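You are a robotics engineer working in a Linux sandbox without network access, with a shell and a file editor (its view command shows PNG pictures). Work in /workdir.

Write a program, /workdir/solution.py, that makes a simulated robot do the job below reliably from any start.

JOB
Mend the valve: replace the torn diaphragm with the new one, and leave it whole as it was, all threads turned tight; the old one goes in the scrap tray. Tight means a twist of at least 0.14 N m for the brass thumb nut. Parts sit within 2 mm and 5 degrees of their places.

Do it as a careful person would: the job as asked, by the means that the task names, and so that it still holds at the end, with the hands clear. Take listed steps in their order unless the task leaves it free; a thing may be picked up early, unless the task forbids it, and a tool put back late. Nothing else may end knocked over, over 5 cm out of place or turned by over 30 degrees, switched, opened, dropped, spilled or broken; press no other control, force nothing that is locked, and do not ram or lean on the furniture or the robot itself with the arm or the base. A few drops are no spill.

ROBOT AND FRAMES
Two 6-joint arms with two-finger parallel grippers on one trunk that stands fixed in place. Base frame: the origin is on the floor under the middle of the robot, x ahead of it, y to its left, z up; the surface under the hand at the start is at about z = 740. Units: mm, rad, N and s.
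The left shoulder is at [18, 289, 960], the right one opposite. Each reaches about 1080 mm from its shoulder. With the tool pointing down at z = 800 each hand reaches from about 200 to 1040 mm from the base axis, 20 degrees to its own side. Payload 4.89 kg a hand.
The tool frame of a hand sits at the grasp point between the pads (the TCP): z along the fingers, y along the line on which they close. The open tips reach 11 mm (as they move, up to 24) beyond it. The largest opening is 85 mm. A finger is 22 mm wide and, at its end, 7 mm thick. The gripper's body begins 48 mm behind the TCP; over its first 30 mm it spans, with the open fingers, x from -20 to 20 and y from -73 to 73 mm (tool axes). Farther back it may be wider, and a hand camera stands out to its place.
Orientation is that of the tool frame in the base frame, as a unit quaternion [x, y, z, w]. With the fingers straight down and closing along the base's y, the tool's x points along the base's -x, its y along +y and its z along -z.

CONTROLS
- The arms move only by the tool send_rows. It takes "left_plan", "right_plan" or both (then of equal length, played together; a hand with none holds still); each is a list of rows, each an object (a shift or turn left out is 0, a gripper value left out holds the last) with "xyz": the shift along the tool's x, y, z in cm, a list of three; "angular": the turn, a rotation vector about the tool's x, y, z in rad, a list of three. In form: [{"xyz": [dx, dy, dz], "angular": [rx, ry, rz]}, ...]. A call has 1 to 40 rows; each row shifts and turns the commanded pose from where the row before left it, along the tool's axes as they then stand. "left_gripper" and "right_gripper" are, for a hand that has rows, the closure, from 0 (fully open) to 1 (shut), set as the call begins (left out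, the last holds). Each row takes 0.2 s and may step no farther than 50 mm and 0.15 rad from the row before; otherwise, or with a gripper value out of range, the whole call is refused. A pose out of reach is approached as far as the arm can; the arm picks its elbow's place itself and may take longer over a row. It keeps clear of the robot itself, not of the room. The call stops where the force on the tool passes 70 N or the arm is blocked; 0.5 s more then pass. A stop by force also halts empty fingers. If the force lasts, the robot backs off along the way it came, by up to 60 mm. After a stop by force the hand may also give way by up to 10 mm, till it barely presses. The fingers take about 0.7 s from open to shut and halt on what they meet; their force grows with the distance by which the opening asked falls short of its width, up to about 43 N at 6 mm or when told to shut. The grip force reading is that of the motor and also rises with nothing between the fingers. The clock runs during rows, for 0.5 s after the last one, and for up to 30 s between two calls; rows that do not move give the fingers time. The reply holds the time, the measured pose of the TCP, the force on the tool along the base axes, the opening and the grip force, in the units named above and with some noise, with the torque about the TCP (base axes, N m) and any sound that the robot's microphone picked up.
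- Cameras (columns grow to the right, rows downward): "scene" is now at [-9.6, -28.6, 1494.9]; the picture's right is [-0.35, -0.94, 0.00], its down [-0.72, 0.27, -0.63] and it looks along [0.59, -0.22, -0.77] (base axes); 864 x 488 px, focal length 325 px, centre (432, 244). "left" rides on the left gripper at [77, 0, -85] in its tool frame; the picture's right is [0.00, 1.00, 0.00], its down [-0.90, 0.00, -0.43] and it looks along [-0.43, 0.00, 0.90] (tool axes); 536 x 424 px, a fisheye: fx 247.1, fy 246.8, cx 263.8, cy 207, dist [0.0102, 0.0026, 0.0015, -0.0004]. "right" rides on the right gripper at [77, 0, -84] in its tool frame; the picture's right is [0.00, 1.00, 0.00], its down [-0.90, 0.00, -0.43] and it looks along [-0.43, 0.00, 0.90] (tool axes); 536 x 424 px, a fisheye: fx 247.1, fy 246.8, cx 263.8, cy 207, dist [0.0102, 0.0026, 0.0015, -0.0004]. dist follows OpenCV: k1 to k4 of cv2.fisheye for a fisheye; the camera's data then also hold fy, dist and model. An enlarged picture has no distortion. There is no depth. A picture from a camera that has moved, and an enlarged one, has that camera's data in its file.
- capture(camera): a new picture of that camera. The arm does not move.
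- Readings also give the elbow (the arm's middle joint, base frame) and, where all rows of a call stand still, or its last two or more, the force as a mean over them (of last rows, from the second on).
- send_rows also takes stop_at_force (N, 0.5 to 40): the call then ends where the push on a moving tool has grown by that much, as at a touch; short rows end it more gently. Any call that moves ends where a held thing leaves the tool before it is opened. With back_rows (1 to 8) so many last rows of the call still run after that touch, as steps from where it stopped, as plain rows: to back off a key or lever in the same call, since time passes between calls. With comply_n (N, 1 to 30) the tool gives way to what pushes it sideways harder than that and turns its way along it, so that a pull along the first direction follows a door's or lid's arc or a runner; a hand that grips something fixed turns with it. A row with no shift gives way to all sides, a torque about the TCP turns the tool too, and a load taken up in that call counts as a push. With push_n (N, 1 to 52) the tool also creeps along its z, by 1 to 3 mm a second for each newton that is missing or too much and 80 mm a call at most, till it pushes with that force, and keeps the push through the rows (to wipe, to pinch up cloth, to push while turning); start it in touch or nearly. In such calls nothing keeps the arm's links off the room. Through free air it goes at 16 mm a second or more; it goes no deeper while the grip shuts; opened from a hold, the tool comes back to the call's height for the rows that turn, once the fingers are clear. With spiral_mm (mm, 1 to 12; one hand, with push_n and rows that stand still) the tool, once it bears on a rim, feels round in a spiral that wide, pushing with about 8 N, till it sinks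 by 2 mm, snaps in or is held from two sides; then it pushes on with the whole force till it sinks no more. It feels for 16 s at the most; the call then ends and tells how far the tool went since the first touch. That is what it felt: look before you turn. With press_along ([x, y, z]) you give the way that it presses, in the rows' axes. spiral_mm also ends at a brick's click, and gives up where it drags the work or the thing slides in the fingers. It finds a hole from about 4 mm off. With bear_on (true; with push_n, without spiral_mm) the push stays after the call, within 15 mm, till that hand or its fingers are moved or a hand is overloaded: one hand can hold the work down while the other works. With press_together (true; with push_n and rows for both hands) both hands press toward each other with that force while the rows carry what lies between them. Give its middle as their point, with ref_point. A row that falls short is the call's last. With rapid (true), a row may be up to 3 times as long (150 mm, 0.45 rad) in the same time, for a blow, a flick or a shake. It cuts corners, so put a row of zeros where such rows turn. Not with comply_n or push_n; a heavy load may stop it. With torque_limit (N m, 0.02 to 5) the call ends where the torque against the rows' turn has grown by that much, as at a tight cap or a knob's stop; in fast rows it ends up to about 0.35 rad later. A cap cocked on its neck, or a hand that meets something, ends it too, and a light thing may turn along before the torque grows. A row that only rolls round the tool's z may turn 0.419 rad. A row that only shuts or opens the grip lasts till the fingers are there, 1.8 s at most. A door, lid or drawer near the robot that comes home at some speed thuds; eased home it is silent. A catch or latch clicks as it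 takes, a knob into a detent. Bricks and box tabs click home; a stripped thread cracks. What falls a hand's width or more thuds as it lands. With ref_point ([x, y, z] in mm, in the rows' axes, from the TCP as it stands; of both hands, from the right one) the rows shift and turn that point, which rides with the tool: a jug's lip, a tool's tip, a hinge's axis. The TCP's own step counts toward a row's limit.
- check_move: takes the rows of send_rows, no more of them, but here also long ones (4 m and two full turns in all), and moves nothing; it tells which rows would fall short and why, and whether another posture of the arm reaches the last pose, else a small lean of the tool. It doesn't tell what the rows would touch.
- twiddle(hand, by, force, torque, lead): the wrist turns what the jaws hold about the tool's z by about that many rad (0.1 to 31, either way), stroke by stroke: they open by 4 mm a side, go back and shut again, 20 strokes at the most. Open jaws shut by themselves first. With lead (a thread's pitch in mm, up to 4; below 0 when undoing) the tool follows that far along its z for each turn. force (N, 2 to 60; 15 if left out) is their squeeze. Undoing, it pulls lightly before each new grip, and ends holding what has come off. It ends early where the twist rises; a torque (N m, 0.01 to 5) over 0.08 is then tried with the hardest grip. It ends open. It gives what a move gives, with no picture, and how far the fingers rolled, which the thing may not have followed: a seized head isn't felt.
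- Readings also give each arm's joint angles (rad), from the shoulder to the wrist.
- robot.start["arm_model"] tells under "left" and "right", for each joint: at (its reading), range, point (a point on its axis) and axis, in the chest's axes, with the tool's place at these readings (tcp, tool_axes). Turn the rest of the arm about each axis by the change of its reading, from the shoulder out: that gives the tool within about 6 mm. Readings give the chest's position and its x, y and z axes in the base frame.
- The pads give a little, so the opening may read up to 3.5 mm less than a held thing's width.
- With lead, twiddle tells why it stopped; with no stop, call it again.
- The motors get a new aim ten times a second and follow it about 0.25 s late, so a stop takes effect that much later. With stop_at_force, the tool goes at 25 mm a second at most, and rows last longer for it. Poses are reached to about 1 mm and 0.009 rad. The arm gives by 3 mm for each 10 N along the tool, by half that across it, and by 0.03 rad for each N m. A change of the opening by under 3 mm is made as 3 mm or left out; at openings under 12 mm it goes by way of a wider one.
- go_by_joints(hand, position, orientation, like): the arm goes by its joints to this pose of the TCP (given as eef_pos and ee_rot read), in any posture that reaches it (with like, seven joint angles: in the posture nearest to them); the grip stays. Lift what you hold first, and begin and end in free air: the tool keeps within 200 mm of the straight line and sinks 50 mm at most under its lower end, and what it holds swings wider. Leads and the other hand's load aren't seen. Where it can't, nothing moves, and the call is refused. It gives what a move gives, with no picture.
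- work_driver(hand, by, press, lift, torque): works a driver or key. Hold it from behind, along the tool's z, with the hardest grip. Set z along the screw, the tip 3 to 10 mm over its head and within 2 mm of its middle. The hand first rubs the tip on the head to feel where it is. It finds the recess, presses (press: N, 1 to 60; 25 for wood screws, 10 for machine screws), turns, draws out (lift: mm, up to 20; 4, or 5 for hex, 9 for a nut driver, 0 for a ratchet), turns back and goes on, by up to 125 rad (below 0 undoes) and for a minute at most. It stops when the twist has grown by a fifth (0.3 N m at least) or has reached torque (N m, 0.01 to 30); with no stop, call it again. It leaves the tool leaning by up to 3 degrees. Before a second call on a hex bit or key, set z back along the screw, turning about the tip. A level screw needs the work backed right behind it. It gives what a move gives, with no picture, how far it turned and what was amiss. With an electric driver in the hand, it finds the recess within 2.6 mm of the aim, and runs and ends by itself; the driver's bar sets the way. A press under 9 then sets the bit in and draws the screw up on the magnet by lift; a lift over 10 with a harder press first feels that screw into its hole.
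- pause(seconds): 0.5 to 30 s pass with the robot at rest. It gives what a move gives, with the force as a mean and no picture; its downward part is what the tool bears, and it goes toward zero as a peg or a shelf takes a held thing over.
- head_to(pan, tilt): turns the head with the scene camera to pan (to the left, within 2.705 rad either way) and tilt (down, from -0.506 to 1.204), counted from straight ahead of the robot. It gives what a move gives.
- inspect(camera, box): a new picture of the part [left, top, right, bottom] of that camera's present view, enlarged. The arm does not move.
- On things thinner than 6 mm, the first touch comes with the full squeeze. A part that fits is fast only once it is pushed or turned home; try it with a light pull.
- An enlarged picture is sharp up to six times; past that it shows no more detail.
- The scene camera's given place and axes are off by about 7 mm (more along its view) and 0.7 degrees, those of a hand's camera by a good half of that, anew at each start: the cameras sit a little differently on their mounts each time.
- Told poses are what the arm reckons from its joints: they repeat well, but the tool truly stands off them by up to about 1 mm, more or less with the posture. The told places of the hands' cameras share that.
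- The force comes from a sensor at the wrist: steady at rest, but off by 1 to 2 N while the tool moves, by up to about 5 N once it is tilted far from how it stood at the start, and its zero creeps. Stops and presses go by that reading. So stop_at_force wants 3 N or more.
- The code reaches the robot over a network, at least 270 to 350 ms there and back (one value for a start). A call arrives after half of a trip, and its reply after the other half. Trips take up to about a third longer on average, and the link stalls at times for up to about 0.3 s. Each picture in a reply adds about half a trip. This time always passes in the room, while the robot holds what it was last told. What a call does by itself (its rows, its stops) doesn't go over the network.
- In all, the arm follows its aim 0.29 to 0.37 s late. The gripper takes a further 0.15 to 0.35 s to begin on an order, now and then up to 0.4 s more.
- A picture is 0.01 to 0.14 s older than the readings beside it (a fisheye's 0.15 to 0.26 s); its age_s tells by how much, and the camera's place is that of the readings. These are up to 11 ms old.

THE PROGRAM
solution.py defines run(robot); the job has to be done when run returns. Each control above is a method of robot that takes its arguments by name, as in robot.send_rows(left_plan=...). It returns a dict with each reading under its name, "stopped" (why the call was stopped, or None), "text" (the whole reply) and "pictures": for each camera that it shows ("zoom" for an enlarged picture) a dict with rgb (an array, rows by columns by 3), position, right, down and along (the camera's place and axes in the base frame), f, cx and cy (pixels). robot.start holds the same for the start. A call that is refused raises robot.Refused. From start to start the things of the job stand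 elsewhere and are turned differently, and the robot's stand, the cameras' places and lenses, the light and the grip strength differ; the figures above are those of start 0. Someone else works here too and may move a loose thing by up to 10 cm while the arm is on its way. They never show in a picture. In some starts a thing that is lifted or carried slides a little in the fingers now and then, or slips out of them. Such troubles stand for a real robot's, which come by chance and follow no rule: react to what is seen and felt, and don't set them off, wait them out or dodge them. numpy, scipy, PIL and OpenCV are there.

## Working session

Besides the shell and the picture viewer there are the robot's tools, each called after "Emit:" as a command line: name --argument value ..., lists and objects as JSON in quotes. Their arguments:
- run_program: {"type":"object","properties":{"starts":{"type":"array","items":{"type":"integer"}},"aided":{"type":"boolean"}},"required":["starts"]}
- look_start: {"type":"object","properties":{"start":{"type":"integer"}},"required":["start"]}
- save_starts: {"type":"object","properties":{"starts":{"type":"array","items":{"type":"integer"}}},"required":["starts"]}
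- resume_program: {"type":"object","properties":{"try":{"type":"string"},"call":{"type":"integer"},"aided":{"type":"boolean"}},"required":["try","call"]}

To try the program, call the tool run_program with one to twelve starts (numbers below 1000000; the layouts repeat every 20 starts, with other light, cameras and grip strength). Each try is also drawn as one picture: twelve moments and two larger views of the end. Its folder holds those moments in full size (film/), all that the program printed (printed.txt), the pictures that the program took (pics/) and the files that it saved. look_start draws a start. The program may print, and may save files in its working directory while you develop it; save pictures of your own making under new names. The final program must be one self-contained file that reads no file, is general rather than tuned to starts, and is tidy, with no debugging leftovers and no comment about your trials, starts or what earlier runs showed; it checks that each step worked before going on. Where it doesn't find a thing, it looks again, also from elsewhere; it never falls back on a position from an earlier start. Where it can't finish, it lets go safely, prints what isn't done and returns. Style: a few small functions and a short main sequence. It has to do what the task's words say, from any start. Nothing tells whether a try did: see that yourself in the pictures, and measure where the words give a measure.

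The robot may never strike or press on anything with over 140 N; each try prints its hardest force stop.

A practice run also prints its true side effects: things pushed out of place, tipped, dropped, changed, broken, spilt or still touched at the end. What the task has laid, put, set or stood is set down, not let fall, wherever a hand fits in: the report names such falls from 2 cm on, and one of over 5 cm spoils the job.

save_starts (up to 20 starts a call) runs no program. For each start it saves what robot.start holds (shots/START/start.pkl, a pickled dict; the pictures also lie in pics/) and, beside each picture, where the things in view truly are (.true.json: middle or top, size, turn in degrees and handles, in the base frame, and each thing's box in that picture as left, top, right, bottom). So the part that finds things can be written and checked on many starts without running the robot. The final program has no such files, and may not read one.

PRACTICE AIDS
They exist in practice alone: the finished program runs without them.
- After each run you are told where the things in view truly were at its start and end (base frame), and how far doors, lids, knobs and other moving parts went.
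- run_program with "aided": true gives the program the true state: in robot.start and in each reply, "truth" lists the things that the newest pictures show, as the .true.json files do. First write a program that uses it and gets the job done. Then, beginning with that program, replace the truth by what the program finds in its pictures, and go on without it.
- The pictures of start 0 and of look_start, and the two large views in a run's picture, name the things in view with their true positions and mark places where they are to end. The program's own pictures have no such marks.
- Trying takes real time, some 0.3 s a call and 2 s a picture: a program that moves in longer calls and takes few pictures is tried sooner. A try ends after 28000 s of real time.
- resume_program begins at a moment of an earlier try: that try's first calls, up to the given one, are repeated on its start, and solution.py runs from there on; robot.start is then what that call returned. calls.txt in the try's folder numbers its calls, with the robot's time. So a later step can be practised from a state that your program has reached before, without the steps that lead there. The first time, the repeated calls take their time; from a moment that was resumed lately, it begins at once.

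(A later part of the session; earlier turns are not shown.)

```bash
cd /workdir && cat src/d_vision.py src/e_arm.py
```

```text
# ---------------------------------------------------------------- pictures

def colour_masks(image):
    """For each colour's name, where the image shows it; brightness counts from the green bench's."""
    r, g, b = image.transpose(2, 0, 1)
    most, least = image.max(axis=2), image.min(axis=2)
    green = (g > 1.06 * r) & (g > 0.99 * b) & (g > 45)
    level = np.median(g[green]) if green.mean() > 0.02 else 150
    masks = {
        "green": green,
        "blue": (b > 1.45 * r) & (b > 1.1 * g),
        "slate": (b > 1.1 * r) & (b > 1.02 * g),
        "brass": (r > 1.45 * b) & (g > 0.5 * r) & (g < 1.08 * r) & (r > 30),
        "red": (r > 1.7 * g) & (r > 40),
        "white": (r > 0.9 * g) & (b > 0.62 * r) & (g > 0.6 * level),
        "grey": (most - least < 0.2 * most) & (most > 0.5 * level),
        "burnt": least > 235,
        "dark": (most < 0.75 * level) & (most - least < 0.3 * most + 10),
    }
    return {name: mask.astype(np.float32) for name, mask in masks.items()}


def camera_pose(picture):
    axes = Rotation.from_matrix(np.c_[picture["right"], picture["down"], picture["along"]])
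    return pose_at(picture["position"], axes.as_rotvec())


class View:
    """A picture with its camera's geometry; mount corrects the told pose of the camera."""

    def __init__(self, picture, mount, hand):
        self.picture, self.hand = picture, hand
        self.pose = camera_pose(picture) @ mount
        self.image = cv2.GaussianBlur(picture["rgb"].astype(np.float32), (0, 0), 0.8)
        self.size = np.array(self.image.shape[1::-1])
        self.masks = colour_masks(self.image)

    def project(self, points, camera=None):
        pic = self.picture
        seen = local(self.pose if camera is None else camera, points)
        if "dist" in pic:
            aside = np.hypot(seen[..., 0], seen[..., 1]) + 1e-9
            angle = np.arctan2(aside, seen[..., 2])
            scale = angle * np.polyval([*pic["dist"][::-1], 1], np.minimum(angle, 1.6) ** 2) / aside
        else:
            scale = 1 / np.maximum(seen[..., 2], 1.0)
        return seen[..., :2] * scale[..., None] * [pic["f"], pic.get("fy", pic["f"])] + [pic["cx"], pic["cy"]]

    def shows(self, places, bodies=()):
        pixels = self.project(places)
        shown = np.all((pixels > 4) & (pixels < self.size - 5), axis=-1)
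        eye = self.pose[:3, 3]
        rays = places[shown] - eye
        before_hand = eye + rays * np.minimum(1, 170 / np.linalg.norm(rays, axis=1, keepdims=True))
        shown[shown] = in_sight(eye, places[shown], bodies) & in_sight(eye, before_hand, [self.hand])
        return shown

    def density(self, place):
        """Pixels to the mm at that place."""
        return np.linalg.norm(self.project(place + self.pose[:3, 0]) - self.project(place))

    def edge_field(self, blur):
        """At each pixel the edge's doubled direction as a complex number, of length 1 if it is clear."""
        image = cv2.GaussianBlur(np.sqrt(self.image + 20), (0, 0), blur)
        down, right = np.gradient(image, axis=(0, 1))
        slope = (right + 1j * down) * blur
        return (slope ** 2).sum(axis=2) / ((np.abs(slope) ** 2).sum(axis=2) + 0.1)


def sample(image, pixels):
    flat = pixels.reshape(-1, 2).astype(np.float32)
    padded = np.resize(flat, (-(-len(flat) // 1024), 1024, 2))
    values = cv2.remap(image, padded, None, cv2.INTER_LINEAR, borderMode=cv2.BORDER_CONSTANT)
    return values.reshape(-1, *image.shape[2:])[:len(flat)].reshape(*pixels.shape[:-1], *image.shape[2:])


def seen_edges(view, shape, pose, others, stride=1):
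    """The shape's edge points that the view shows, their pixels and the normals there."""
    points, ways = (found[::stride] for found in shape.edges(local(pose, view.pose[:3, 3])))
    shown = view.shows(carried(pose, points), [(shape, pose), *others])
    points, ways = points[shown], ways[shown]
    pixels = view.project(carried(pose, points))
    along = view.project(carried(pose, points + 0.1 * ways)) - pixels
    along /= np.linalg.norm(along, axis=1, keepdims=True) + 1e-9
    return points, pixels, along[:, ::-1] * [1, -1]


def colour_match(view, shape, pose, others, offsets=np.zeros((1, 3))):
    """For each offset of the shape, the share of its visible skin that has its colour."""
    points, colours = shape.skin()
    places = carried(pose, points)
    shown = view.shows(places, [(shape, pose), *others])
    total = np.zeros(len(offsets))
    for colour in set(colours[shown]):
        pixels = view.project(places[shown & (colours == colour)] + offsets[:, None])
        total += sample(np.maximum(view.masks[colour], 0.6 * view.masks["burnt"]), pixels).sum(axis=1)
    return total / max(shown.sum(), 1)


def search(views, shape, poses, offsets, step, others, colour_weight=0.7):
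    """Try each pose at each offset; gives each pose at its best offset, the best matches first."""
    place = carried(poses[0], shape.middle)
    fields = [view.edge_field(max(0.8, 0.5 * step * view.density(place))) for view in views]
    fields = [np.dstack([field.real, field.imag]).astype(np.float32) for field in fields]
    found = []
    for pose in poses:
        score = np.zeros(len(offsets))
        for view, field in zip(views, fields):
            points, _, normals = seen_edges(view, shape, pose, others, stride=2)
            if len(points):
                doubled = np.c_[normals[:, 0] ** 2 - normals[:, 1] ** 2, 2 * normals.prod(axis=1)]
                seen = sample(field, view.project(carried(pose, points) + offsets[:, None]))
                score += np.einsum("ijk,jk->i", seen, doubled) / (len(points) + 5)
            score += colour_weight * colour_match(view, shape, pose, others, offsets)
        found.append((score.max(), shifted(pose, offsets[score.argmax()])))
    return [pose for _, pose in sorted(found, key=lambda pair: -pair[0])]


def find_edges(view, pixels, normals, reach):
    """For each pixel the offset along its normal of the best edge within reach, and its strength."""
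    ticks = np.arange(-np.ceil(reach) - 2, np.ceil(reach) + 3)
    along = normals[:, ::-1] * [1, -1]
    line = pixels[:, None] + ticks[:, None] * normals[:, None]
    profile = np.mean([sample(view.image, line + k * along[:, None]) for k in (-3, -1.5, 0, 1.5, 3)], axis=0)
    slope = np.linalg.norm(np.diff(np.sqrt(profile + 20) * 20, axis=1), axis=2)
    middle = ticks[1:-2] + 0.5
    before, here, after = slope[:, :-2], slope[:, 1:-1], slope[:, 2:]
    worth = np.sqrt(here) * ((here >= before) & (here > after)) * np.exp(-(middle / reach) ** 2)
    best = (np.arange(len(pixels)), worth.argmax(axis=1))
    fine = 0.5 * (before - after)[best] / np.minimum((before - 2 * here + after)[best], -1e-6)
    return middle[best[1]] + np.clip(fine, -0.5, 0.5), here[best] * (worth[best] > 0)


def match_edges(view, shape, pose, others, reach):
    """Pair the shape's edge points with edges of the picture that lie within reach (mm)."""
    points, pixels, normals = seen_edges(view, shape, pose, others)
    if len(points) < 8:
        return points[:0], normals[:0], np.zeros(0), np.zeros(0)
    span = max(2.0, reach * view.density(carried(pose, shape.middle)))
    offset, strength = find_edges(view, pixels, normals, span)
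    weight = np.clip(strength / 6 - 0.15, 0, 1) / (0.25 * span)
    return points, normals, np.einsum("ij,ij->i", pixels, normals) + offset, weight


def align(views, shape, pose, others, slack, reach, axes=np.eye(3), mount_slack=(0,) * 6, seen_at=None):
    """Fit a shape's edges to the pictures, searching within reach (mm) and then ever nearer.

    slack tells how far the pose may be off along and about the axes (0: not at all), and
    mount_slack the same of the camera's mount. seen_at gives a pose for each view where the
    views disagree at first. Returns the pose and the change of the mount.
    """
    spread = np.r_[slack, mount_slack].astype(float)
    cameras = [view.pose for view in views]

    def unpack(values):
        step = np.zeros(12)
        step[spread > 0] = values * spread[spread > 0]
        return nudged(pose, step[:6], axes, shape.middle), pose_at(step[6:9], step[9:])

    def misfit(values, matches, robust):
        now, change = unpack(values)
        rows = [values]
        for view, camera, (points, normals, goal, weight) in zip(views, cameras, matches):
            pixels = view.project(carried(now, points), camera @ change)
            error = weight * (np.einsum("ij,ij->i", pixels, normals) - goal)
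            if robust:
                error = np.sign(error) * np.sqrt(np.log1p(error ** 2))
            rows.append(error * np.sqrt(60 / (len(error) + 30)))
        return np.concatenate(rows)

    values, now, change = np.zeros(np.count_nonzero(spread)), pose, np.eye(4)
    for reach in np.geomspace(reach, min(reach, 0.45), 5):
        guesses = seen_at or [now] * len(views)
        matches = [match_edges(view, shape, guess, others, reach) for view, guess in zip(views, guesses)]
        values = least_squares(misfit, values, args=(matches, not seen_at), max_nfev=12).x
        now, change, seen_at = *unpack(values), None
        for view, camera in zip(views, cameras):
            view.pose = camera @ change
    return now, change


def edge_matches(view, shape, pose, others):
    """How well the picture bears out each of the shape's edge points that it shows, from 0 to 1."""
    _, pixels, normals = seen_edges(view, shape, pose, others)
    if len(pixels) < 15:
        return np.zeros(0)
    near = max(1.3, 0.5 * view.density(carried(pose, shape.middle)))
    offset, strength = find_edges(view, pixels, normals, 1.5 * near)
    return (np.abs(offset) < near) * np.clip(strength / 2.5 - 0.6, 0, 1)


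def agreement(views, shape, pose, others):
    """How well the pictures bear out the shape's edges and its colours there, each from 0 to 1."""
    matches = [edge_matches(view, shape, pose, others) for view in views]
    colours = [colour_match(view, shape, pose, others)[0] for view, found in zip(views, matches) if len(found)]
    return (np.concatenate(matches).mean(), np.mean(colours)) if colours else (0.0, 0.0)


def evidence(views, shape, pose, others):
    """The shape's edge points that the pictures bear out less those they do not, for its size."""
    return np.mean([np.sum(edge_matches(view, shape, pose, others) - 0.5) for view in views]) / len(shape.hull)


def votes(view, colour, size, places, known):
    """For each place: +1 if the view shows an unexplained patch of that colour and radius, -1 if the bench."""
    mask = view.masks[colour].copy()
    for shape, pose in [*known, view.hand]:
        for prism, rim in shape.rims:
            if prism.colour == colour or (prism.colour and prism.half_y > 100) or shape is view.hand[0]:
                hull = cv2.convexHull(view.project(carried(pose, rim)).astype(np.int32))
                cv2.fillConvexPoly(mask, hull, 0)
                cv2.polylines(mask, [hull], True, 0, 11 if prism.half_y > 100 else 3)
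    size *= view.picture["f"] / (view.pose[2, 3] - BENCH)
    patches = cv2.GaussianBlur(mask - view.masks["green"], (0, 0), 0.1 * size + 0.7)
    return sample(patches - cv2.GaussianBlur(mask, (0, 0), 2 * size), view.project(places))


# ---------------------------------------------------------------- the arms

DOWN = np.diag([-1.0, 1.0, -1.0, 1.0])
LEANS = np.radians([-45, 60])  # how far a hand near the bench may pitch, camera down and camera up
WRIST_RANGE = 2.98
SPAN = 802.0
FULL_OPENING = 85.0


def tool_at(place, yaw, pitch=0.0, roll=0.0):
    """A pose of the tool; without pitch and roll its fingers point straight down."""
    return turned(place, yaw, pitch, roll) @ DOWN


def tip_reach(opening):
    """How far the finger tips reach beyond the TCP."""
    return np.sqrt(57.15 ** 2 - (opening / 2 - 6.2) ** 2) - 33.1


@lru_cache(None)
def hand_model(opening):
    """The fingers as the camera sees them, points that fill the whole hand, and the room each needs."""
    tip, half = tip_reach(opening), opening / 2
    pads, links = [], [Prism(20, 65 + opening / 10, 2, -95, -58, "dark")]
    for side in (-1, 1):
        pads += [Prism(11, 3.5, 1, tip - 37.5, tip, "dark", 0, side * (half + 3.5)),
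                 Prism(7, 3, 1, tip - 37.5, tip - 7, "dark", 0, side * (half + 10))]
        links += [Prism(14, 15, 2, tip - 62, tip - 35, "dark", 0, side * (half + 15)),
                  Prism(15, 26 - half / 8, 2, -58, -40, "dark", 0, side * (37 + 0.4 * half))]
    body = [disc(78, -205, -95, "dark"), Prism(10, 14, 2, -126, -85, "dark", -45),
            Prism(33, 17, 2, -125, -86, "dark", 67)]
    points, room = [], []
    for prisms, step, margin in ((pads, 4, 1.0), (links, 7, 2.0), (body, 13, 7.0)):
        points.append(np.vstack([filling(prism, step) for prism in prisms]))
        room.append(np.full(len(points[-1]), margin))
    return Shape(*pads, *links), np.vstack(points), np.concatenate(room)


class Arm:
    """One arm with its hand and camera. load is the part that it holds, and hold that part's pose in the tool."""

    def __init__(self, robot, name):
        self.robot, self.name, self.side = robot, name, 1 if name == "left" else -1
        self.base = np.add(robot.start["chest position"], robot.start["arm_model"][name]["point"][0])
        self.home = tool_at((400, 500 * self.side, 1150), 0)
        self.mount = np.eye(4)
        self.load, self.hold, self.width = None, None, None
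        self.balked = False  # whether the load has once failed to come to rest
        self.note(robot.start)
        self.tool_from_camera = np.linalg.inv(camera_pose(robot.start["pictures"][name])) @ self.pose

    def note(self, reply):
        """Take in a reply's readings, and tell of a part that has left the fingers."""
        self.pose = pose_at(reply[f"{self.name}_eef_pos"], Rotation.from_quat(reply[f"{self.name}_ee_rot"]).as_rotvec())
        self.force = np.array(reply.get(f"{self.name}_mean force", reply[f"{self.name}_contact_force"]))
        self.opening, self.stopped = reply[f"{self.name}_opening"], reply["stopped"]
        if self.load and self.opening < self.width - 4.5:
            part, self.load = self.load, None
            part.pose, part.fallen = self.pose @ self.hold, True
            part.lose()
            raise Trouble(f"the {part.name} slipped out of the fingers")

    def grasp(self, hold):
        """Note the load's pose in the tool; the jaws have centred it."""
        self.hold = shifted(hold, (0, -carried(hold, self.load.shape.middle)[1], 0))

    def heading(self, tool):
        """The way that the arm points when the tool is there; the wrist's range is centred on it."""
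        x, y, _ = carried(tool, (0, 0, -242)) - self.base
        return np.arctan2(y, x) + self.side * np.arcsin(min(1, 133 / np.hypot(x, y)))

    def coordinates(self, tool):
        """Place, yaw, pitch and roll of a tool pose, the yaw as the wrist gets there."""
        yaw, pitch, roll = Rotation.from_matrix((tool @ DOWN)[:3, :3]).as_euler("ZYX")
        heading = self.heading(tool)
        return np.r_[tool[:3, 3], heading + wrapped(yaw - heading), pitch, roll]

    def wrist_angle(self, tool):
        return self.coordinates(tool)[3] - self.heading(tool)

    def joints(self, tool):
        """Places along the wrist and the forearm."""
        heading = self.heading(tool)
        across = np.array([-np.sin(heading), np.cos(heading), 0])
        link = np.cross(across, tool[:3, 2])
        wrist = carried(tool, (0, 0, -242))
        knee = wrist + 100 * link / np.linalg.norm(link)
        end = knee + 133 * self.side * across
        return np.array([end, wrist, knee, end + 0.15 * (self.base - end), end + 0.3 * (self.base - end)])

    def span(self, tool):
        return np.linalg.norm(self.joints(tool)[0] - self.base)

    def reaches(self, tool):
        return 220 < self.span(tool) < SPAN and abs(self.wrist_angle(tool)) < WRIST_RANGE - 0.35 * tilt_of(tool @ DOWN)

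    def homeward(self, place):
        return (self.base - place) * (1, 1, 0) / gap(self.base, place)

    def raised(self, tool, height):
        """The pose lifted to that height at least, and drawn in as far as the arm's length demands."""
        tool = at_least(tool, height)
        while self.span(tool) > SPAN - 12:
            tool = shifted(tool, 4 * self.homeward(tool[:3, 3]))
        return tool

    def between(self, start, goal, step, turn):
        """The poses on the way from start to goal, at most that step and turn apart."""
        a, b = self.coordinates(start), self.coordinates(goal)
        count = max(1, np.linalg.norm((b - a)[:3]) / step, np.linalg.norm((b - a)[3:]) / turn)
        return [tool_at(now[:3], *now[3:]) for now in np.linspace(a, b, int(np.ceil(count)) + 1)[1:]]

    def send(self, rows, opening=None, **options):
        if opening is not None:
            options[f"{self.name}_gripper"] = float(np.clip(1 - opening / FULL_OPENING, 0, 1))
        self.note(self.robot.send_rows(**{f"{self.name}_plan": rows}, **options))

    def move(self, *goals, step=40.0, **options):
        """Go through the goals in straight lines. False if the hand met something or fell short."""
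        poses = [self.pose]
        for goal in goals:
            poses += self.between(poses[-1], goal, step, 0.12)
        steps = [np.linalg.inv(a) @ b for a, b in zip(poses, poses[1:])]
        rows = [{"xyz": (s[:3, 3] / 10).tolist(), "angular": Rotation.from_matrix(s[:3, :3]).as_rotvec().tolist()}
                for s in steps]
        for first in range(0, len(rows), 40):
            self.send(rows[first:first + 40], **options)
            if self.stopped or not is_near(self.pose, poses[min(first + 40, len(rows))], 8, 0.1):
                return False
        return True

    def go_home(self):
        return is_near(self.pose, self.home, 20, 0.2) or self.move(self.raised(self.pose, 1000), self.home)

    def jaws(self, opening):
        self.send([{}], opening)

    def let_go(self, opening):
        if self.load:
            self.load.pose, self.load = self.pose @ self.hold, None
        self.jaws(opening)

    def twist(self, angle, lead=THREAD_PITCH, **options):
        """Turn the hand about its own axis, clockwise from above, following the thread."""
        count = int(np.ceil(abs(angle) / 0.41))
        advance = lead * angle / (2 * np.pi)
        self.send([{"xyz": [0, 0, advance / 10 / count], "angular": [0, 0, angle / count]}] * count, **options)

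    def view(self, picture):
        self.pose = camera_pose(picture) @ self.tool_from_camera
        return View(picture, self.mount, (hand_model(round(self.opening))[0], self.pose))

    def look(self):
        return self.view(self.robot.capture(camera=self.name)["pictures"][self.name])

    def look_at(self, place, radius):
        """An enlarged picture of the ball round that place."""
        whole = self.look()
        half = int(np.clip(radius * whole.density(place), 45, 200))
        column, row = np.clip(whole.project(place), half, whole.size - half).astype(int).tolist()
        box = [column - half, row - half, column + half, row + half]
        return self.view(self.robot.inspect(camera=self.name, box=box)["pictures"]["zoom"])
```

```bash
cd /workdir && cat src/f_cell.py
```

```text
# ---------------------------------------------------------------- getting about

class Cell:
    """The two arms and what is known of the bench."""

    def __init__(self, robot):
        self.arms = [Arm(robot, "left"), Arm(robot, "right")]
        self.kit = Kit()


def is_free(kit, arm, tool, opening, *but, margin=0.0):
    """Whether the arm reaches that pose and touches neither the bench nor a known thing there."""
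    if not arm.reaches(tool):
        return False
    _, points, needed = hand_model(round(opening))
    places = np.vstack([carried(tool, points), arm.joints(tool)])
    needed = np.r_[needed, np.full(5, 60.0)] + margin
    return np.all(places[:, 2] - BENCH > needed) and np.all(kit.room(places, *but) > needed)


def load_is_free(kit, arm, tool, margin):
    if not arm.load:
        return True
    return kit.air(carried(tool @ arm.hold, np.vstack([arm.load.shape.hull, arm.load.shape.skin()[0]]))).min() > margin


def travel(cell, arm, goal, opening=None):
    """Go to the goal by the lowest way that is clear, with the other arm out of the way."""
    if not all(other.go_home() for other in cell.arms if other is not arm):
        raise Trouble("the other arm does not get out of the way")
    openings = {round(arm.opening), round(opening or arm.opening)}
    for height in np.arange(min(arm.pose[2, 3], goal[2, 3]), 1150, 12):
        rise, fall = at_least(arm.pose, height), at_least(goal, height)
        way = [rise, fall] + arm.between(rise, fall, 12, 0.15)
        if all(load_is_free(cell.kit, arm, tool, 7) and is_free(cell.kit, arm, tool, width, margin=10)
               for tool in way for width in openings):
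            break
    else:
        rise, fall = arm.raised(arm.pose, 1000), arm.raised(goal, 1000)
    step = 20 if arm.load else 40
    risen = rise[2, 3] < arm.pose[2, 3] + 1 or arm.move(rise, step=step)
    if not (risen and arm.move(fall, step=step, opening=opening) and arm.move(goal, step=step)):
        raise Trouble(f"the {arm.name} arm does not get through")


def viewpoint(cell, arm, place, wrist, pitch=0.0, height=55.0):
    """The lowest free pose of the hand over the place or a little short of it; None if there is none."""
    yaw = arm.heading(tool_at(place, 0)) + wrist
    for short, more in product(range(0, 130, 20), range(0, 200, 15)):
        tool = tool_at(place + short * arm.homeward(place), yaw, pitch) @ pose_at((0, 0, -height - more))
        if is_free(cell.kit, arm, tool, FULL_OPENING, margin=12):
            return tool
    return None


# ---------------------------------------------------------------- finding things

ANYHOW = (3, 3, 3, 0.15, 0.15, 0.15)


def is_borne_out(edges, colours=1.0):
    return edges > 0.8 or (edges > 0.6 and colours > 0.4)


def is_apart(kit, thing, pose):
    """Whether the thing at that pose leaves the other things their places."""
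    core = carried(pose, thing.shape.core())
    return np.sum(kit.room(core, thing) < -0.5) <= 0.15 * len(core)


def calibrate(cell, arm, thing):
    """Find how the camera really sits on the hand, from pictures of one standing thing from all sides."""
    shape, others, views, seen_at = thing.shape, [], [], []
    top = carried(thing.pose, (0, 0, shape.hull[:, 2].max()))
    for wrist, pitch, aside in ((0, 0, -25), (0, 0.35, 25), (1.9, 0, 0), (-1.9, 0, 0), (-1.0, -0.25, 0)):
        tool = viewpoint(cell, arm, top + (0, aside, 0), wrist, pitch)
        if tool is None:
            continue
        travel(cell, arm, tool, FULL_OPENING)
        views.append(arm.look_at(top - 15 * UP, min(shape.radius, 45) + 18))
        poses = [spun(thing.pose, angle) for angle in np.radians([-8, -4, 0, 4, 8])]
        best = search(views[-1:], shape, poses, lattice((20, 20, 0), 2), 2, others)[0]
        seen_at.append(align(views[-1:], shape, best, others, (3, 3, 3, 0, 0, 0.05), 2)[0])
    if len(views) >= 3:
        start = turned((*np.mean(seen_at, axis=0)[:2, 3], thing.pose[2, 3]), yaw_of(seen_at[0]))
        pose, change = align(views, shape, start, others, (8, 8, 1, 0, 0, 0.05), 1.2,
                             mount_slack=(5, 5, 5, 0.01, 0.01, 0.01), seen_at=seen_at)
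        pose = max(pose, spun(pose, np.pi), key=lambda twin: sum(agreement(views, shape, twin, others)))
        if is_borne_out(*agreement(views, shape, pose, others)):
            thing.pose, arm.mount = pose, arm.mount @ change
            return
    raise Trouble(f"the {arm.name} camera could not be set up on the {thing.name}")


def lookouts(cell, centre):
    """Wide pictures of the bench from one side after another, first near the centre and then farther off."""
    ring = [(-50, 0, 0), (0, 130, -1.2), (0, -130, 1.6), (70, 0, -2.6),
            (-120, 260, -0.6), (-120, -260, 1.0), (-180, 0, 0)]
    arm = cell.arms[0]
    for x, y, wrist in ring:
        place = np.array([centre[0] + x, centre[1] + y, BENCH])
        tool = viewpoint(cell, arm, place, wrist, height=330 if cell.kit.leaflet.pose is None else 220)
        if tool is not None:
            travel(cell, arm, tool, FULL_OPENING)
            yield arm.look()


def likely_places(kit, thing, views, centre, heights, tried):
    """The places that the views favour for the thing, the best first, but for those already tried."""
    plane = lattice((330, 480, 0), 5) + (*centre[:2], BENCH)
    places = np.vstack([plane + height * UP for height in heights])
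    size = min(thing.shape.radius, 150)
    score = sum(votes(view, thing.colour, size, places, kit.bodies(thing)) for view in views)
    places, score = places[score > 0.25], score[score > 0.25]
    room = kit.room(places, thing)
    score -= 9 * (room < 2) + 0.02 * np.maximum(np.minimum(room, places[:, 2] - BENCH) - heights[0], 0)
    score -= 0.001 * np.linalg.norm((places - centre)[:, :2], axis=1)
    for _ in range(3):
        for place in tried:
            score[np.linalg.norm(places - place, axis=1) < max(size, 20)] = 0
        if score.max(initial=0) <= 0.25:
            return
        best = places[score.argmax()]
        near = np.linalg.norm(places - best, axis=1) < thing.shape.radius
        tried.append(np.average(places[near], axis=0, weights=np.maximum(score[near] - 0.5 * score.max(), 0)))
        yield tried[-1]


def recognise_standing(kit, thing, views, places, least):
    """The pose of a large thing that stands on the bench near one of the places, if so much of its edges shows."""
    shape, others = thing.shape, kit.bodies(thing)
    step = 4 if shape.radius < 120 else 10
    fits = []
    for place in places:
        poses = [turned((*place[:2], BENCH), yaw) @ thing.stance for yaw in circle(36)]
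        for pose in search(views, shape, poses, lattice((14 * step, 14 * step, 0), step), step, others)[:4]:
            pose = align(views, shape, pose, others, (8, 8, 0, 0, 0, 0.1), 2 * step)[0]
            edges, colours = agreement(views, shape, pose, others)
            if colours > 0.4 and is_apart(kit, thing, pose):
                fits.append((evidence(views, shape, pose, others), edges, pose))
    _, edges, pose = max(fits, key=lambda fit: fit[0], default=(0, 0, None))
    return pose if edges > least else None


def find_standing(cell, things, centre, least=0.7):
    """Find large things that stand on the bench, looking from ever more sides and asking less of each."""
    views = []
    for view in lookouts(cell, centre):
        views.append(view)
        for thing in things:
            if thing.pose is None and len(views) > 1:
                places = likely_places(cell.kit, thing, views, centre, [thing.stance[2, 3] + 10], [])
                thing.pose = recognise_standing(cell.kit, thing, views, places, least * 0.91 ** (len(views) - 2))
        if all(thing.pose is not None for thing in things):
            return


def close_looks(cell, arm, place, radius, wrists):
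    """Enlarged pictures of the place, one for each angle of the wrist at which the hand has room."""
    views = []
    for wrist in wrists:
        tool = viewpoint(cell, arm, place + 0.5 * radius * UP, wrist, height=60)
        if tool is not None:
            travel(cell, arm, tool, FULL_OPENING)
            views.append(arm.look_at(place, radius + 14))
    return views


def orientations(part):
    """Turns that between them come near to every way in which the part may lie."""
    for tilt in np.radians([0, 22, 45, 68, 90, 112, 135, 158, 180]):
        for yaw in circle(max(1, round(18 * np.sin(tilt)))):
            for spin in [0] if part.round else circle(24)[:6]:
                yield spun(turned((0, 0, 0), yaw, tilt), spin)


def candidate_places(kit, part, views, place, step):
    """The places near the given one that best suit the part's colour, and where something may bear it."""
    places = place + lattice((30, 30, 24), step)
    score = -0.004 * np.linalg.norm(places - place, axis=1)
    for view in views:
        blur = 0.4 * part.shape.radius * view.density(place)
        patches = cv2.GaussianBlur(view.masks[part.colour] - view.masks["green"], (0, 0), blur)
        score += sample(patches, view.project(places))
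    unseen = 20 if part is kit.sleeve and kit.piston.pose is None else 0
    borne = (places[:, 2] > BENCH + 1) & (kit.air(places, part) < part.shape.radius + step + unseen)
    return places[borne][np.argsort(-score[borne])[:400]]


def merit(kit, part, views, pose):
    """Ranks poses of a part: by how much of the pictures they explain, and by whether it could lie so."""
    shape, others = part.shape, kit.bodies(part)
    air = kit.air(carried(pose, shape.hull), part).min()
    edges, colours = agreement(views, shape, pose, others)
    unlikely = 0.05 * np.clip(air - 1.5, 0, 8) + 0.2 * max(-air - 1.5, 0) + 2 * (not is_apart(kit, part, pose))
    return edges + 0.5 * colours + 3 * evidence(views, shape, pose, others) - unlikely


def flipped(part, pose):
    return nudged(pose, np.r_[0, 0, 0, 1, -1, 0] * np.pi / np.sqrt(2), pose[:3, :3], part.shape.middle)


def shows_piston_in(kit, views, sleeve_pose):
    """Whether the views show the piston's stem in the sleeve from below; the sleeve's shape is set to suit."""
    sleeve, piston, axes = kit.sleeve, kit.piston, sleeve_pose[:3, :3]
    others = [(sleeve.bare, sleeve_pose), *kit.bodies(sleeve, piston)]
    pose = search(views, piston.shape, [sleeve_pose], -np.arange(19, 37)[:, None] * axes[:, 2], 2, others)[0]
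    pose = align(views, piston.shape, pose, others, (1.5, 1.5, 1, 0.08, 0.08, 0), 2.5, axes)[0]
    sleeve.empty()
    if is_borne_out(*agreement(views, piston.shape, pose, others)):
        sleeve.fill(piston, -local(sleeve_pose, pose[:3, 3])[2])
        piston.pose, piston.last_pose = None, pose
    return sleeve.filled


def recognise_part(kit, part, views, place):
    """The pose of a part that lies in any way near the place, if the views bear it out."""
    shape, others = part.shape, kit.bodies(part)
    step = shape.radius / 7

    def best_fit(poses, reach):
        fits = [align(views, shape, pose, others, ANYHOW, reach)[0] for pose in poses]
        return max(fits, key=lambda pose: merit(kit, part, views, pose))

    places = candidate_places(kit, part, views, place, step)
    if not len(places):
        return None
    poses = [shifted(pose, places[0] - carried(pose, shape.middle)) for pose in orientations(part)]
    by_edges = search(views, shape, poses, places - places[0], step, [], colour_weight=0.1)
    by_colours = search(views, shape, poses, places - places[0], step, others)
    pose = best_fit([*by_edges[:12], *by_colours[:8], kit.seat(part)], 1.5 * step)
    spins = [0] if part.round else circle(4)
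    pose = best_fit([spun(twin, spin) for twin in (pose, flipped(part, pose)) for spin in spins], 1.0)
    if part in kit.reversible and tilt_of(pose) > np.pi / 2:
        pose = flipped(part, pose)
    if not part.round:
        pose = max((spun(pose, spin) for spin in part.spins), key=lambda twin: twin[:3, 0] @ part.last_pose[:3, 0])
    if part is kit.sleeve:
        pose = next((twin for twin in (pose, flipped(part, pose)) if shows_piston_in(kit, views, twin)), pose)
        shape, others = part.shape, kit.bodies(part)
        pose = best_fit([pose], 2.0)
    return pose if is_apart(kit, part, pose) and is_borne_out(*agreement(views, shape, pose, others)) else None


def beneath(kit, part, place):
    """Where the part comes to rest if it falls straight down from the place."""
    column = place - np.arange(0, 500, 2)[:, None] * UP
    return column[np.argmax(kit.air(column, part) < part.shape.middle[2] + 3)]


def leads(cell, part):
    """Places where the part may lie: under where it was last, where wide pictures suggest, and its seat."""
    kit, views, tried = cell.kit, [], []
    if part.last_pose is not None:
        yield beneath(kit, part, carried(part.last_pose, part.shape.middle))
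    heights = np.arange(0.6 * part.shape.middle[2] + 3, 160, 8)
    middle = kit.valve.place - (55, 0, 0)  # of the free bench between the leaflet and the front edge
    for view in lookouts(cell, kit.valve.place):
        views.append(view)
        if len(views) > 1:
            yield from likely_places(kit, part, views, middle, heights, tried)
        if len(views) == 2:
            yield carried(kit.seat(part), part.shape.middle)


def examine(cell, part, place):
    """Look from three sides whether the part lies near the place, and note its pose."""
    arm = next((arm for arm in cell.arms if gap(arm.base, place) < 930), cell.arms[0])
    part.lose()
    views = close_looks(cell, arm, place, part.shape.radius + 16, (2.1, 0, -2.1))
    part.pose = recognise_part(cell.kit, part, views, place) if len(views) > 1 else None
    return part.pose is not None


def find_part(cell, part):
    """Search the bench and the valve for a part; one at the rim of the pictures is looked at anew."""
    for place in leads(cell, part):
        if examine(cell, part, place) and (gap(part.place, place) < 18 or examine(cell, part, part.place)):
            if part is cell.kit.cylinder and tilt_of(part.pose) > 1.9:
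                cell.kit.spill()
            return
    raise Stuck(f"the {part.name} is nowhere to be seen")


def confirm(kit, part, views):
    """Whether the views show the part about where it is thought to be; its pose is then made exact."""
    shape, others = part.shape, kit.bodies(part)
    yaws = [0] if part.round else [0, -0.1, 0.1]
    poses = [nudged(part.pose, np.r_[0, 0, 0, 0, 0, yaw], np.eye(3), shape.middle) for yaw in yaws]
    best = search(views, shape, poses, lattice((5, 5, 0), 1), 1, others)[0]
    slack = (2, 2, 0, 0, 0, 0.05) if len(views) == 1 else (2, 2, 2, 0.05, 0.05, 0.05)
    pose = align(views, shape, best, others, slack, 1.0)[0]
    if is_borne_out(*agreement(views, shape, pose, others)):
        part.pose = pose
    else:
        part.lose()
    return part.pose is not None


def is_there(kit, arm, thing):
    return confirm(kit, thing, [arm.look_at(thing.place, thing.shape.radius + 12)])


def check_hold(kit, arm):
    """Measure how the part lies between the fingers now. False if it cannot be made out."""
    shape, swings = arm.load.shape, np.radians(np.arange(-40, 41, 5))
    for span, step, pitches in ((1, 1, [0]), (10, 1, swings), (26, 2, swings)):
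        views = [arm.look_at(carried(arm.pose @ arm.hold, shape.middle), shape.radius + 7 + span)]
        axes, thought = arm.pose[:3, :3], arm.pose @ arm.hold
        poses = [nudged(thought, np.r_[0, 0, 0, 0, pitch, 0], axes, shape.middle) for pitch in pitches]
        best = search(views, shape, poses, lattice((span, 0, span), step) @ axes.T, step, [])[0]
        pose = align(views, shape, best, [], (1.5, 0.3, 0.7, 0, 0.03, 0.005), step, axes)[0]
        if is_borne_out(agreement(views, shape, pose, [])[0]):
            arm.grasp(np.linalg.inv(arm.pose) @ pose)
            if arm.load is kit.sleeve:
                shows_piston_in(kit, views, pose)
            return True
    return False
```

```bash
cd /workdir && cat src/g_handle.py
```

```text
# ---------------------------------------------------------------- handling parts

PLAY = 12    # how much wider than a part the jaws open
SQUEEZE = 7  # how much narrower than a part they are told to shut
PULL = 3.5   # how far the hand draws back to try whether a nut is free
STROKE = 5.4
TORQUES = (0.3, 0.3, 0.25, 0.21)  # for a nut, in N m; the lesser ones in case the fingers slip on it


def backed(tool, distance):
    return tool @ pose_at((0, 0, -distance))


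def lean_of(hold):
    """The pitch of the hand at which a part that is held so stands upright."""
    return np.arctan2(hold[0, 2], -hold[2, 2])


def levelled(part):
    """The part's pose without the noise in its tilt, and a round part's with its y axis level."""
    pose, tilt = part.pose, tilt_of(part.pose)
    if tilt < 0.05:
        pose = turned((0, 0, 0), 0 if part.round else yaw_of(pose))
    elif part.round:
        pose = turned((0, 0, 0), bearing(pose[:3, 2]), tilt)
    return shifted(pose, part.place - carried(pose, part.shape.middle))


def grasps(arm, part):
    """Tool poses that grip the part, those first that let it be stood up with the least leaning."""
    found = []
    for (rank, grip), pitch in product(enumerate(part.grips), np.linspace(*LEANS, 22)):
        for way in grip.ways:
            x, y, z = part.pose[:3, :3] @ (np.cos(way), np.sin(way), 0)
            if abs(z) > 0.45:
                continue
            jaws = turned(carried(part.pose, grip.point), np.arctan2(-x, y), 0, np.arcsin(z))
            tool = jaws @ tool_at((0, 0, 0), 0, pitch)
            lean = lean_of(tool.T @ part.pose)
            cost = (4 * abs(lean - np.clip(lean, *LEANS)) + abs(lean) + 0.7 * abs(pitch) + 3 * abs(z)
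                    + 0.05 * abs(arm.wrist_angle(tool)) + 0.5 * rank)
            for depth, aside in product(np.arange(grip.depth, 1.9, -1.5), (0, -5, 5)):
                loss = 0.3 * (grip.depth / depth - 1) + 0.04 * abs(aside)
                found.append((cost + loss, tool @ pose_at((aside, 0, depth - tip_reach(grip.width))), grip.width))
    return [(tool, width) for _, tool, width in sorted(found, key=lambda entry: entry[0])]


def best_grasp(cell, part, arms):
    """The first of the arms that can grip the part, with its tool pose and the part's width there; else None."""
    part.pose = levelled(part)
    for arm in arms:
        for tool, width in grasps(arm, part):
            if any(is_near(tool, other, 8, 0.5) for other in part.blocked):
                continue
            if (all(is_free(cell.kit, arm, backed(tool, back), width + PLAY) for back in (0, 12, 25, 40, 55))
                    and is_free(cell.kit, arm, tool, width, part)):
                return arm, tool, width
    return None


def close_on(arm, part, width, squeeze=SQUEEZE):
    arm.jaws(width - squeeze)
    if not width - 4 < arm.opening < width + 3:
        arm.jaws(width + PLAY)
        part.lose()
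        raise Trouble(f"the fingers missed the {part.name}")


def take(arm, part, tool, width):
    """Count the part as held by the tool at that pose."""
    arm.load, arm.width, arm.balked = part, width, False
    arm.grasp(np.linalg.inv(tool) @ part.pose)
    part.pose, part.fallen = None, False


def lift(kit, arm):
    """Draw the part off what it lies on, along its own axis where that points up, and clear of the studs."""
    part, pose = arm.load, arm.pose @ arm.hold
    goals = [shifted(arm.pose, 25 * (pose[:3, 2] if 0.15 < tilt_of(pose) < 1 else UP))]
    lowest = carried(pose, part.shape.hull)[:, 2].min()
    if gap(pose[:3, 3], kit.valve.place) < 45 and lowest > BENCH + 50:
        goals.append(at_least(goals[0], arm.pose[2, 3] + kit.valve.pose[2, 3] + STUD_TOP + 8 - lowest))
    arm.move(*goals, step=5, stop_at_force=25)
    if arm.stopped:
        arm.let_go(arm.width + PLAY)
        part.lose()
        raise Trouble(f"the {part.name} does not come free")


def pick_up(cell, part, arms):
    """See that the part is still there, grip it and lift it; a nut on its stud is undone first."""
    grasp = best_grasp(cell, part, arms)
    if grasp is None:
        raise Stuck(f"no hand can get at the {part.name}")
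    (arm, tool, width), kit, thought = grasp, cell.kit, part.pose
    travel(cell, arm, backed(tool, 55), width + PLAY)
    if not is_there(kit, arm, part):
        raise Trouble(f"the {part.name} is not where it was")
    if part in kit.nuts and is_on_stud(kit, part):
        unscrew(kit, arm, part)
    else:
        tool = part.pose @ np.linalg.inv(thought) @ tool
        if not arm.move(tool, step=5, stop_at_force=8):
            part.blocked = [*part.blocked[-2:], tool]
            part.lose()
            raise Trouble(f"the fingers met something at the {part.name}")
        close_on(arm, part, width)
        take(arm, part, arm.pose, width)
    lift(kit, arm)


def lower(arm, tool, beyond, force):
    """Go gently down to the pose and a little beyond; how far above it the hand came to bear."""
    if arm.pose[2, 3] - tool[2, 3] < 8 or arm.move(shifted(tool, 6 * UP), step=3, stop_at_force=force + 1):
        arm.move(shifted(tool, -beyond * UP), step=1, stop_at_force=force)
    return arm.pose[2, 3] - tool[2, 3]


def resting_poses(kit, arm, spot, yaw):
    """Free tool poses that put the part down at the spot, as nearly upright and as near that yaw as may be."""
    lean = np.clip(lean_of(arm.hold), *LEANS)
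    hull, middle = carried(arm.hold, arm.load.shape.hull), carried(arm.hold, arm.load.shape.middle)
    for pitch, turn in product(np.linspace(lean, 0, 1 + int(abs(lean) / 0.06)), sorted(wrapped(circle(12)), key=abs)):
        tool = tool_at((0, 0, 0), yaw + turn, pitch)
        lowest = carried(tool, np.vstack([hull, hand_model(round(arm.opening))[1]]))[:, 2].min()
        tool = shifted(tool, spot - np.r_[carried(tool, middle)[:2], lowest])
        stages = [shifted(tool, 3 * UP), shifted(tool, 45 * UP), backed(tool, 55)]
        if all(is_free(kit, arm, stage, arm.width + PLAY) for stage in stages):
            yield tool


def looks_bare(arm, spot):
    """Whether the camera sees only the bench round the spot below the held part."""
    view, radius = arm.look(), arm.load.shape.radius + 6
    places = spot + lattice((radius, radius, 0), 3)
    shown = view.shows(places, [(arm.load.shape, arm.pose @ arm.hold)])
    green = sample(cv2.dilate(view.masks["green"], np.ones((5, 5))), view.project(places))
    return np.mean(shown & (green < 0.5)) < 0.12


def hover_over(cell, arm, spot):
    """Carry the held part to just above the spot. False if the arm cannot put it down there.

    A part that cannot be stood up is turned to point away from the valve, so that the next grip has room.
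    """
    righted = tool_at((0, 0, 0), 0, np.clip(lean_of(arm.hold), *LEANS)) @ arm.hold
    yaw = arm.coordinates(arm.pose)[3]
    if tilt_of(righted) > 0.2:
        yaw = bearing(spot - cell.kit.valve.place) - bearing(righted[:3, 2])
    tool = next(resting_poses(cell.kit, arm, spot, yaw), None)
    if tool is not None:
        travel(cell, arm, shifted(tool, 45 * UP))
    return tool is not None


def set_down(kit, arm, spot):
    """Lower the held part on to the spot, let go, and see how it stands.

    If it comes to bear too soon, the spot is given up; if it does so again, it is let go where it bears.
    """
    part = arm.load
    check_hold(kit, arm)
    tool = next(resting_poses(kit, arm, spot, arm.coordinates(arm.pose)[3]), None)
    height = np.inf if tool is None else lower(arm, tool, 10, 4)
    if not -8 < height < (45 if arm.balked else 8):
        arm.balked = True
        kit.shunned.append(spot)
        raise Trouble(f"the {part.name} does not come to rest where it should")
    arm.move(shifted(arm.pose, (arm.force[2] > 3) * UP))
    arm.let_go(arm.width + PLAY)
    arm.move(backed(arm.pose, 55))
    if tilt_of(part.pose) > 0.25 or height > 8 or part is kit.sleeve:
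        part.lose()
    else:
        part.pose = turned((*part.place[:2], spot[2]), yaw_of(part.pose))
        is_there(kit, arm, part)


def free_spots(cell, part):
    """Places on the bench that both arms reach, with room for the part and the fingers, nearest first."""
    kit, centre = cell.kit, cell.kit.valve.pose[:3, 3]
    spots = lattice((260, 260, 0), 20) + centre
    spots = spots[(kit.room(spots + 5 * UP) > part.shape.radius + 32) & (np.linalg.norm(spots - centre, axis=1) > 120)]
    for spot in sorted(spots, key=lambda spot: gap(spot, centre) + 2 * max(0, spot[0] - centre[0] + 50)):
        if all(gap(spot, other) > 45 for other in kit.shunned) and all(gap(spot, arm.base) < 860 for arm in cell.arms):
            yield spot


def park(cell, arm):
    """Set the held part down on the bench; where no spot looks bare, touch alone decides."""
    spots = (spot for spot in free_spots(cell, arm.load) if hover_over(cell, arm, spot))
    for count, spot in enumerate(spots):
        if count > 3 or looks_bare(arm, spot):
            set_down(cell.kit, arm, spot)
            return True
        cell.kit.shunned.append(spot)
    raise Stuck(f"there is no room for the {arm.load.name}")


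def is_off_valve(kit, part):
    return part.place[2] < BENCH + 45


def is_upright(kit, part):
    return tilt_of(part.pose) < 0.15


def stands_aside(kit, part):
    return is_upright(kit, part) and carried(part.pose, part.shape.hull)[:, 2].min() < BENCH + 12


def scrap(cell, arm):
    """Lay the held part in the tray. False if this arm cannot."""
    kit, tray = cell.kit, cell.kit.tray
    for _ in range(3):
        if tray.pose is None:
            find_standing(cell, [tray], kit.valve.place)
        if tray.pose is None:
            break
        if not hover_over(cell, arm, carried(tray.pose, TRAY_FLOOR * UP)):
            return False
        tray.pose = recognise_standing(kit, tray, [arm.look_at(tray.place, tray.shape.radius)], [tray.place], 0.45)
        if tray.pose is not None:
            set_down(kit, arm, carried(tray.pose, TRAY_FLOOR * UP))
            return True
    raise Stuck("the scrap tray is nowhere to be seen")


def is_scrapped(kit, part):
    return kit.tray.pose is not None and np.all(np.abs(local(kit.tray.pose, part.place)) < (38, 58, 28))


def has_piston(kit):
    """Whether the sleeve would stand on the piston if it were put in now."""
    return kit.sleeve.filled or (kit.piston.pose is not None and is_seated(kit, kit.piston))


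def seat_for(kit, arm):
    """The pose of the held part in its seat, turned so that the hand has room there; None if there is none."""
    part = arm.load
    if abs(lean_of(arm.hold)) > (1.5 if part is kit.piston else 0.2) or (part is kit.sleeve and not has_piston(kit)):
        return None
    wrist = STROKE / 2 if part in kit.nuts else arm.wrist_angle(arm.pose)
    offset = (kit.new.pose - kit.seat(kit.new))[:3, 3] * (1, 1, 0) if part is kit.pad else part.rest * UP
    seats = [spun(shifted(kit.seat(part), offset), spin) for spin in part.spins]
    if part.round:
        seats.sort(key=lambda seat: abs(arm.wrist_angle(seat @ np.linalg.inv(arm.hold)) - wrist))
    for seat in seats:
        tool = seat @ np.linalg.inv(arm.hold)
        if all(is_free(kit, arm, shifted(tool, rise * UP), arm.width + PLAY, margin=-0.5) for rise in (1, 15, 40, 80)):
            return seat
    return None


def insert(arm, seat):
    """Lower the held part into its seat; where it catches on the way, feel round for the opening."""
    part, tool = arm.load, seat @ np.linalg.inv(arm.hold)
    arm.move(shifted(tool, (part.entry + 3) * UP), step=4, stop_at_force=12)
    if part.entry < 5 or arm.move(shifted(tool, (part.entry - 5) * UP), step=1, stop_at_force=8):
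        if lower(arm, tool, 5, 6 if part.round else 12) < -4:
            raise Trouble(f"the {part.name} finds nothing to rest on")
    for enough in (0.7, 1.8, 1.8, 1.8):
        if arm.pose[2, 3] - tool[2, 3] > enough:
            arm.send([{}] * 2, push_n=8, spiral_mm=3, press_along=(-arm.pose[2, :3]).tolist())
    if arm.pose[2, 3] - tool[2, 3] > 2.5:
        raise Trouble(f"the {part.name} does not go into its seat")


def fit(cell, arm):
    """Put the held part in its place in the valve. False if it has to be gripped anew for that."""
    kit, part = cell.kit, arm.load
    seat = seat_for(kit, arm) if arm is cell.arms[0] else None
    if seat is None:
        return False
    hover = at_least(seat, kit.valve.pose[2, 3] + STUD_TOP + 8 - part.shape.hull[:, 2].min())
    travel(cell, arm, hover @ np.linalg.inv(arm.hold))
    if not check_hold(kit, arm) or seat_for(kit, arm) is None:
        return False
    insert(arm, seat)
    if part in kit.nuts:
        arm.twist(arm.wrist_angle(arm.pose) + STROKE / 2)
    arm.let_go(arm.width + PLAY)
    arm.move(backed(arm.pose, 55))
    inspect_seat(cell, part, seat)
    return True


def inspect_seat(cell, part, seat):
    """Look from two sides how the part lies that should be at that pose."""
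    part.pose = seat
    confirm(cell.kit, part, close_looks(cell, cell.arms[0], part.place, part.shape.radius, (0.9, -0.9)))


def is_seated(kit, part, above=0.0):
    """Whether the part is in its place and turn, and lies flat there, or no more than so far above."""
    seat = kit.seat(part)
    turn = min(abs(wrapped(yaw_of(part.pose) - yaw_of(seat) - spin)) for spin in part.spins)
    rise = part.pose[2, 3] - seat[2, 3]
    return (gap(part.pose[:3, 3], seat[:3, 3]) < 2.2 and (part.round or turn < 0.07)
            and rise > -2.5 and rise + 20 * tilt_of(part.pose) < 2 + above)


def is_on_stud(kit, nut):
    return is_seated(kit, nut, above=nut.rest + 0.5)


def back_off(cell):
    for arm in cell.arms:
        if arm.pose[2, 3] < 1000:
            arm.move(arm.raised(arm.pose, arm.pose[2, 3] + 80), step=10)


def bring(cell, part, deliver, has_arrived, arms):
    """Get the part from wherever it is to where deliver puts it, whatever goes wrong on the way.

    One that has fallen into its last place is taken up and laid there properly.
    """
    if part in cell.kit.riders or (part is cell.kit.piston and cell.kit.sleeve.filled):
        return
    troubled = False
    for _ in range(30):
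        holder = next((arm for arm in cell.arms if arm.load), None)
        try:
            if troubled:
                back_off(cell)
            if holder:
                if troubled or not deliver(cell, holder):
                    park(cell, holder)
                if troubled:
                    part.lose()
            elif part.pose is None:
                find_part(cell, part)
            elif not has_arrived(cell.kit, part):
                pick_up(cell, part, arms)
            elif part.fallen and deliver is not park and best_grasp(cell, part, arms):
                pick_up(cell, part, arms)
            else:
                return
            troubled = False
        except Trouble as trouble:
            print(f"Trying again: {trouble}.")
            troubled = True
    raise Stuck(f"the {part.name} does not get to its place")


# ---------------------------------------------------------------- the thumb nuts

def over_nut(kit, arm, nut, wrist):
    """With open fingers, turn the wrist to that angle and come down round the nut's head."""
    grip = nut.grips[0]
    place = np.r_[kit.seat(nut)[:2, 3], nut.pose[2, 3] + grip.point[2] - grip.depth + tip_reach(grip.width)]
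    tool = tool_at(place, arm.heading(tool_at(place, 0)) + wrist)
    if abs(arm.wrist_angle(arm.pose) - wrist) > 0.1:
        arm.twist(arm.wrist_angle(arm.pose) - wrist, lead=0)
    if not arm.move(tool, step=5, stop_at_force=8):
        raise Trouble(f"the fingers met something at the {nut.name}")


def turn_nut(kit, arm, nut, way, squeeze, **options):
    """One stroke of the wrist, on (1) or off (-1); the fingers stay shut."""
    over_nut(kit, arm, nut, way * STROKE / 2)
    unloaded = arm.force
    close_on(arm, nut, nut.grips[0].width, squeeze)
    arm.twist(way * STROKE, **options)
    height = nut.pose[2, 3] - kit.seat(nut)[2, 3] - way * THREAD_PITCH * STROKE / (2 * np.pi)
    nut.pose = shifted(kit.seat(nut), np.clip(height, 0, nut.rest) * UP)
    return unloaded


def comes_free(arm, unloaded):
    """Pull lightly on what the fingers hold; whether it follows."""
    height = arm.pose[2, 3]
    arm.send([{"xyz": [0, 0, -PULL / 20]}] * 2 + [{}] * 3)
    return unloaded[2] - arm.force[2] < 4.5 and arm.pose[2, 3] - height > PULL / 4


def unscrew(kit, arm, nut):
    """Undo the nut till a light pull shows it free, and keep hold of it."""
    width = nut.grips[0].width
    for _ in range(12):
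        unloaded = turn_nut(kit, arm, nut, -1, SQUEEZE)
        before = arm.pose
        if comes_free(arm, unloaded):
            return take(arm, nut, before, width)
        arm.send([{"xyz": [0, 0, PULL / 10]}])
        arm.jaws(width + PLAY)
    raise Stuck(f"the {nut.name} does not come off")


def go_to_nut(cell, arm, nut):
    travel(cell, arm, tool_at(nut.pose[:3, 3] + 50 * UP, arm.coordinates(arm.pose)[3]), nut.grips[0].width + PLAY)


def run_down(cell, arm, nut):
    """Screw the nut on till it bears on the cover; whether it got there."""
    kit, width = cell.kit, nut.grips[0].width
    go_to_nut(cell, arm, nut)
    for _ in range(11):
        turn_nut(kit, arm, nut, 1, 3, torque_limit=0.15)
        bears = "torque" in (arm.stopped or "")
        arm.jaws(width + PLAY)
        if bears:
            break
    arm.move(backed(arm.pose, 40))
    inspect_seat(cell, nut, nut.pose)
    return nut.pose is not None and is_seated(kit, nut)


def screw_on(cell, nut):
    """Put the nut on its stud and run it down; if it does not go, take it off and begin anew."""
    for _ in range(3):
        bring(cell, nut, fit, is_on_stud, cell.arms)
        try:
            if run_down(cell, cell.arms[0], nut):
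                return
        except Trouble as trouble:
            print(f"Trying again: {trouble}.")
            back_off(cell)
        bring(cell, nut, park, is_off_valve, cell.arms)
    raise Stuck(f"the {nut.name} does not run down its thread")


def tighten(cell, nut):
    """Turn the nut till the wrist feels the torque."""
    arm = cell.arms[0]
    go_to_nut(cell, arm, nut)
    for torque in TORQUES:
        over_nut(cell.kit, arm, nut, 1.5)
        arm.note(arm.robot.twiddle(hand=arm.name, by=3.0, force=20, torque=torque, lead=THREAD_PITCH))
        tight = "torque asked for" in (arm.stopped or "")
        arm.jaws(nut.grips[0].width + PLAY)
        if tight:
            arm.move(backed(arm.pose, 40))
            return
    raise Trouble(f"the {nut.name} does not get tight")
```

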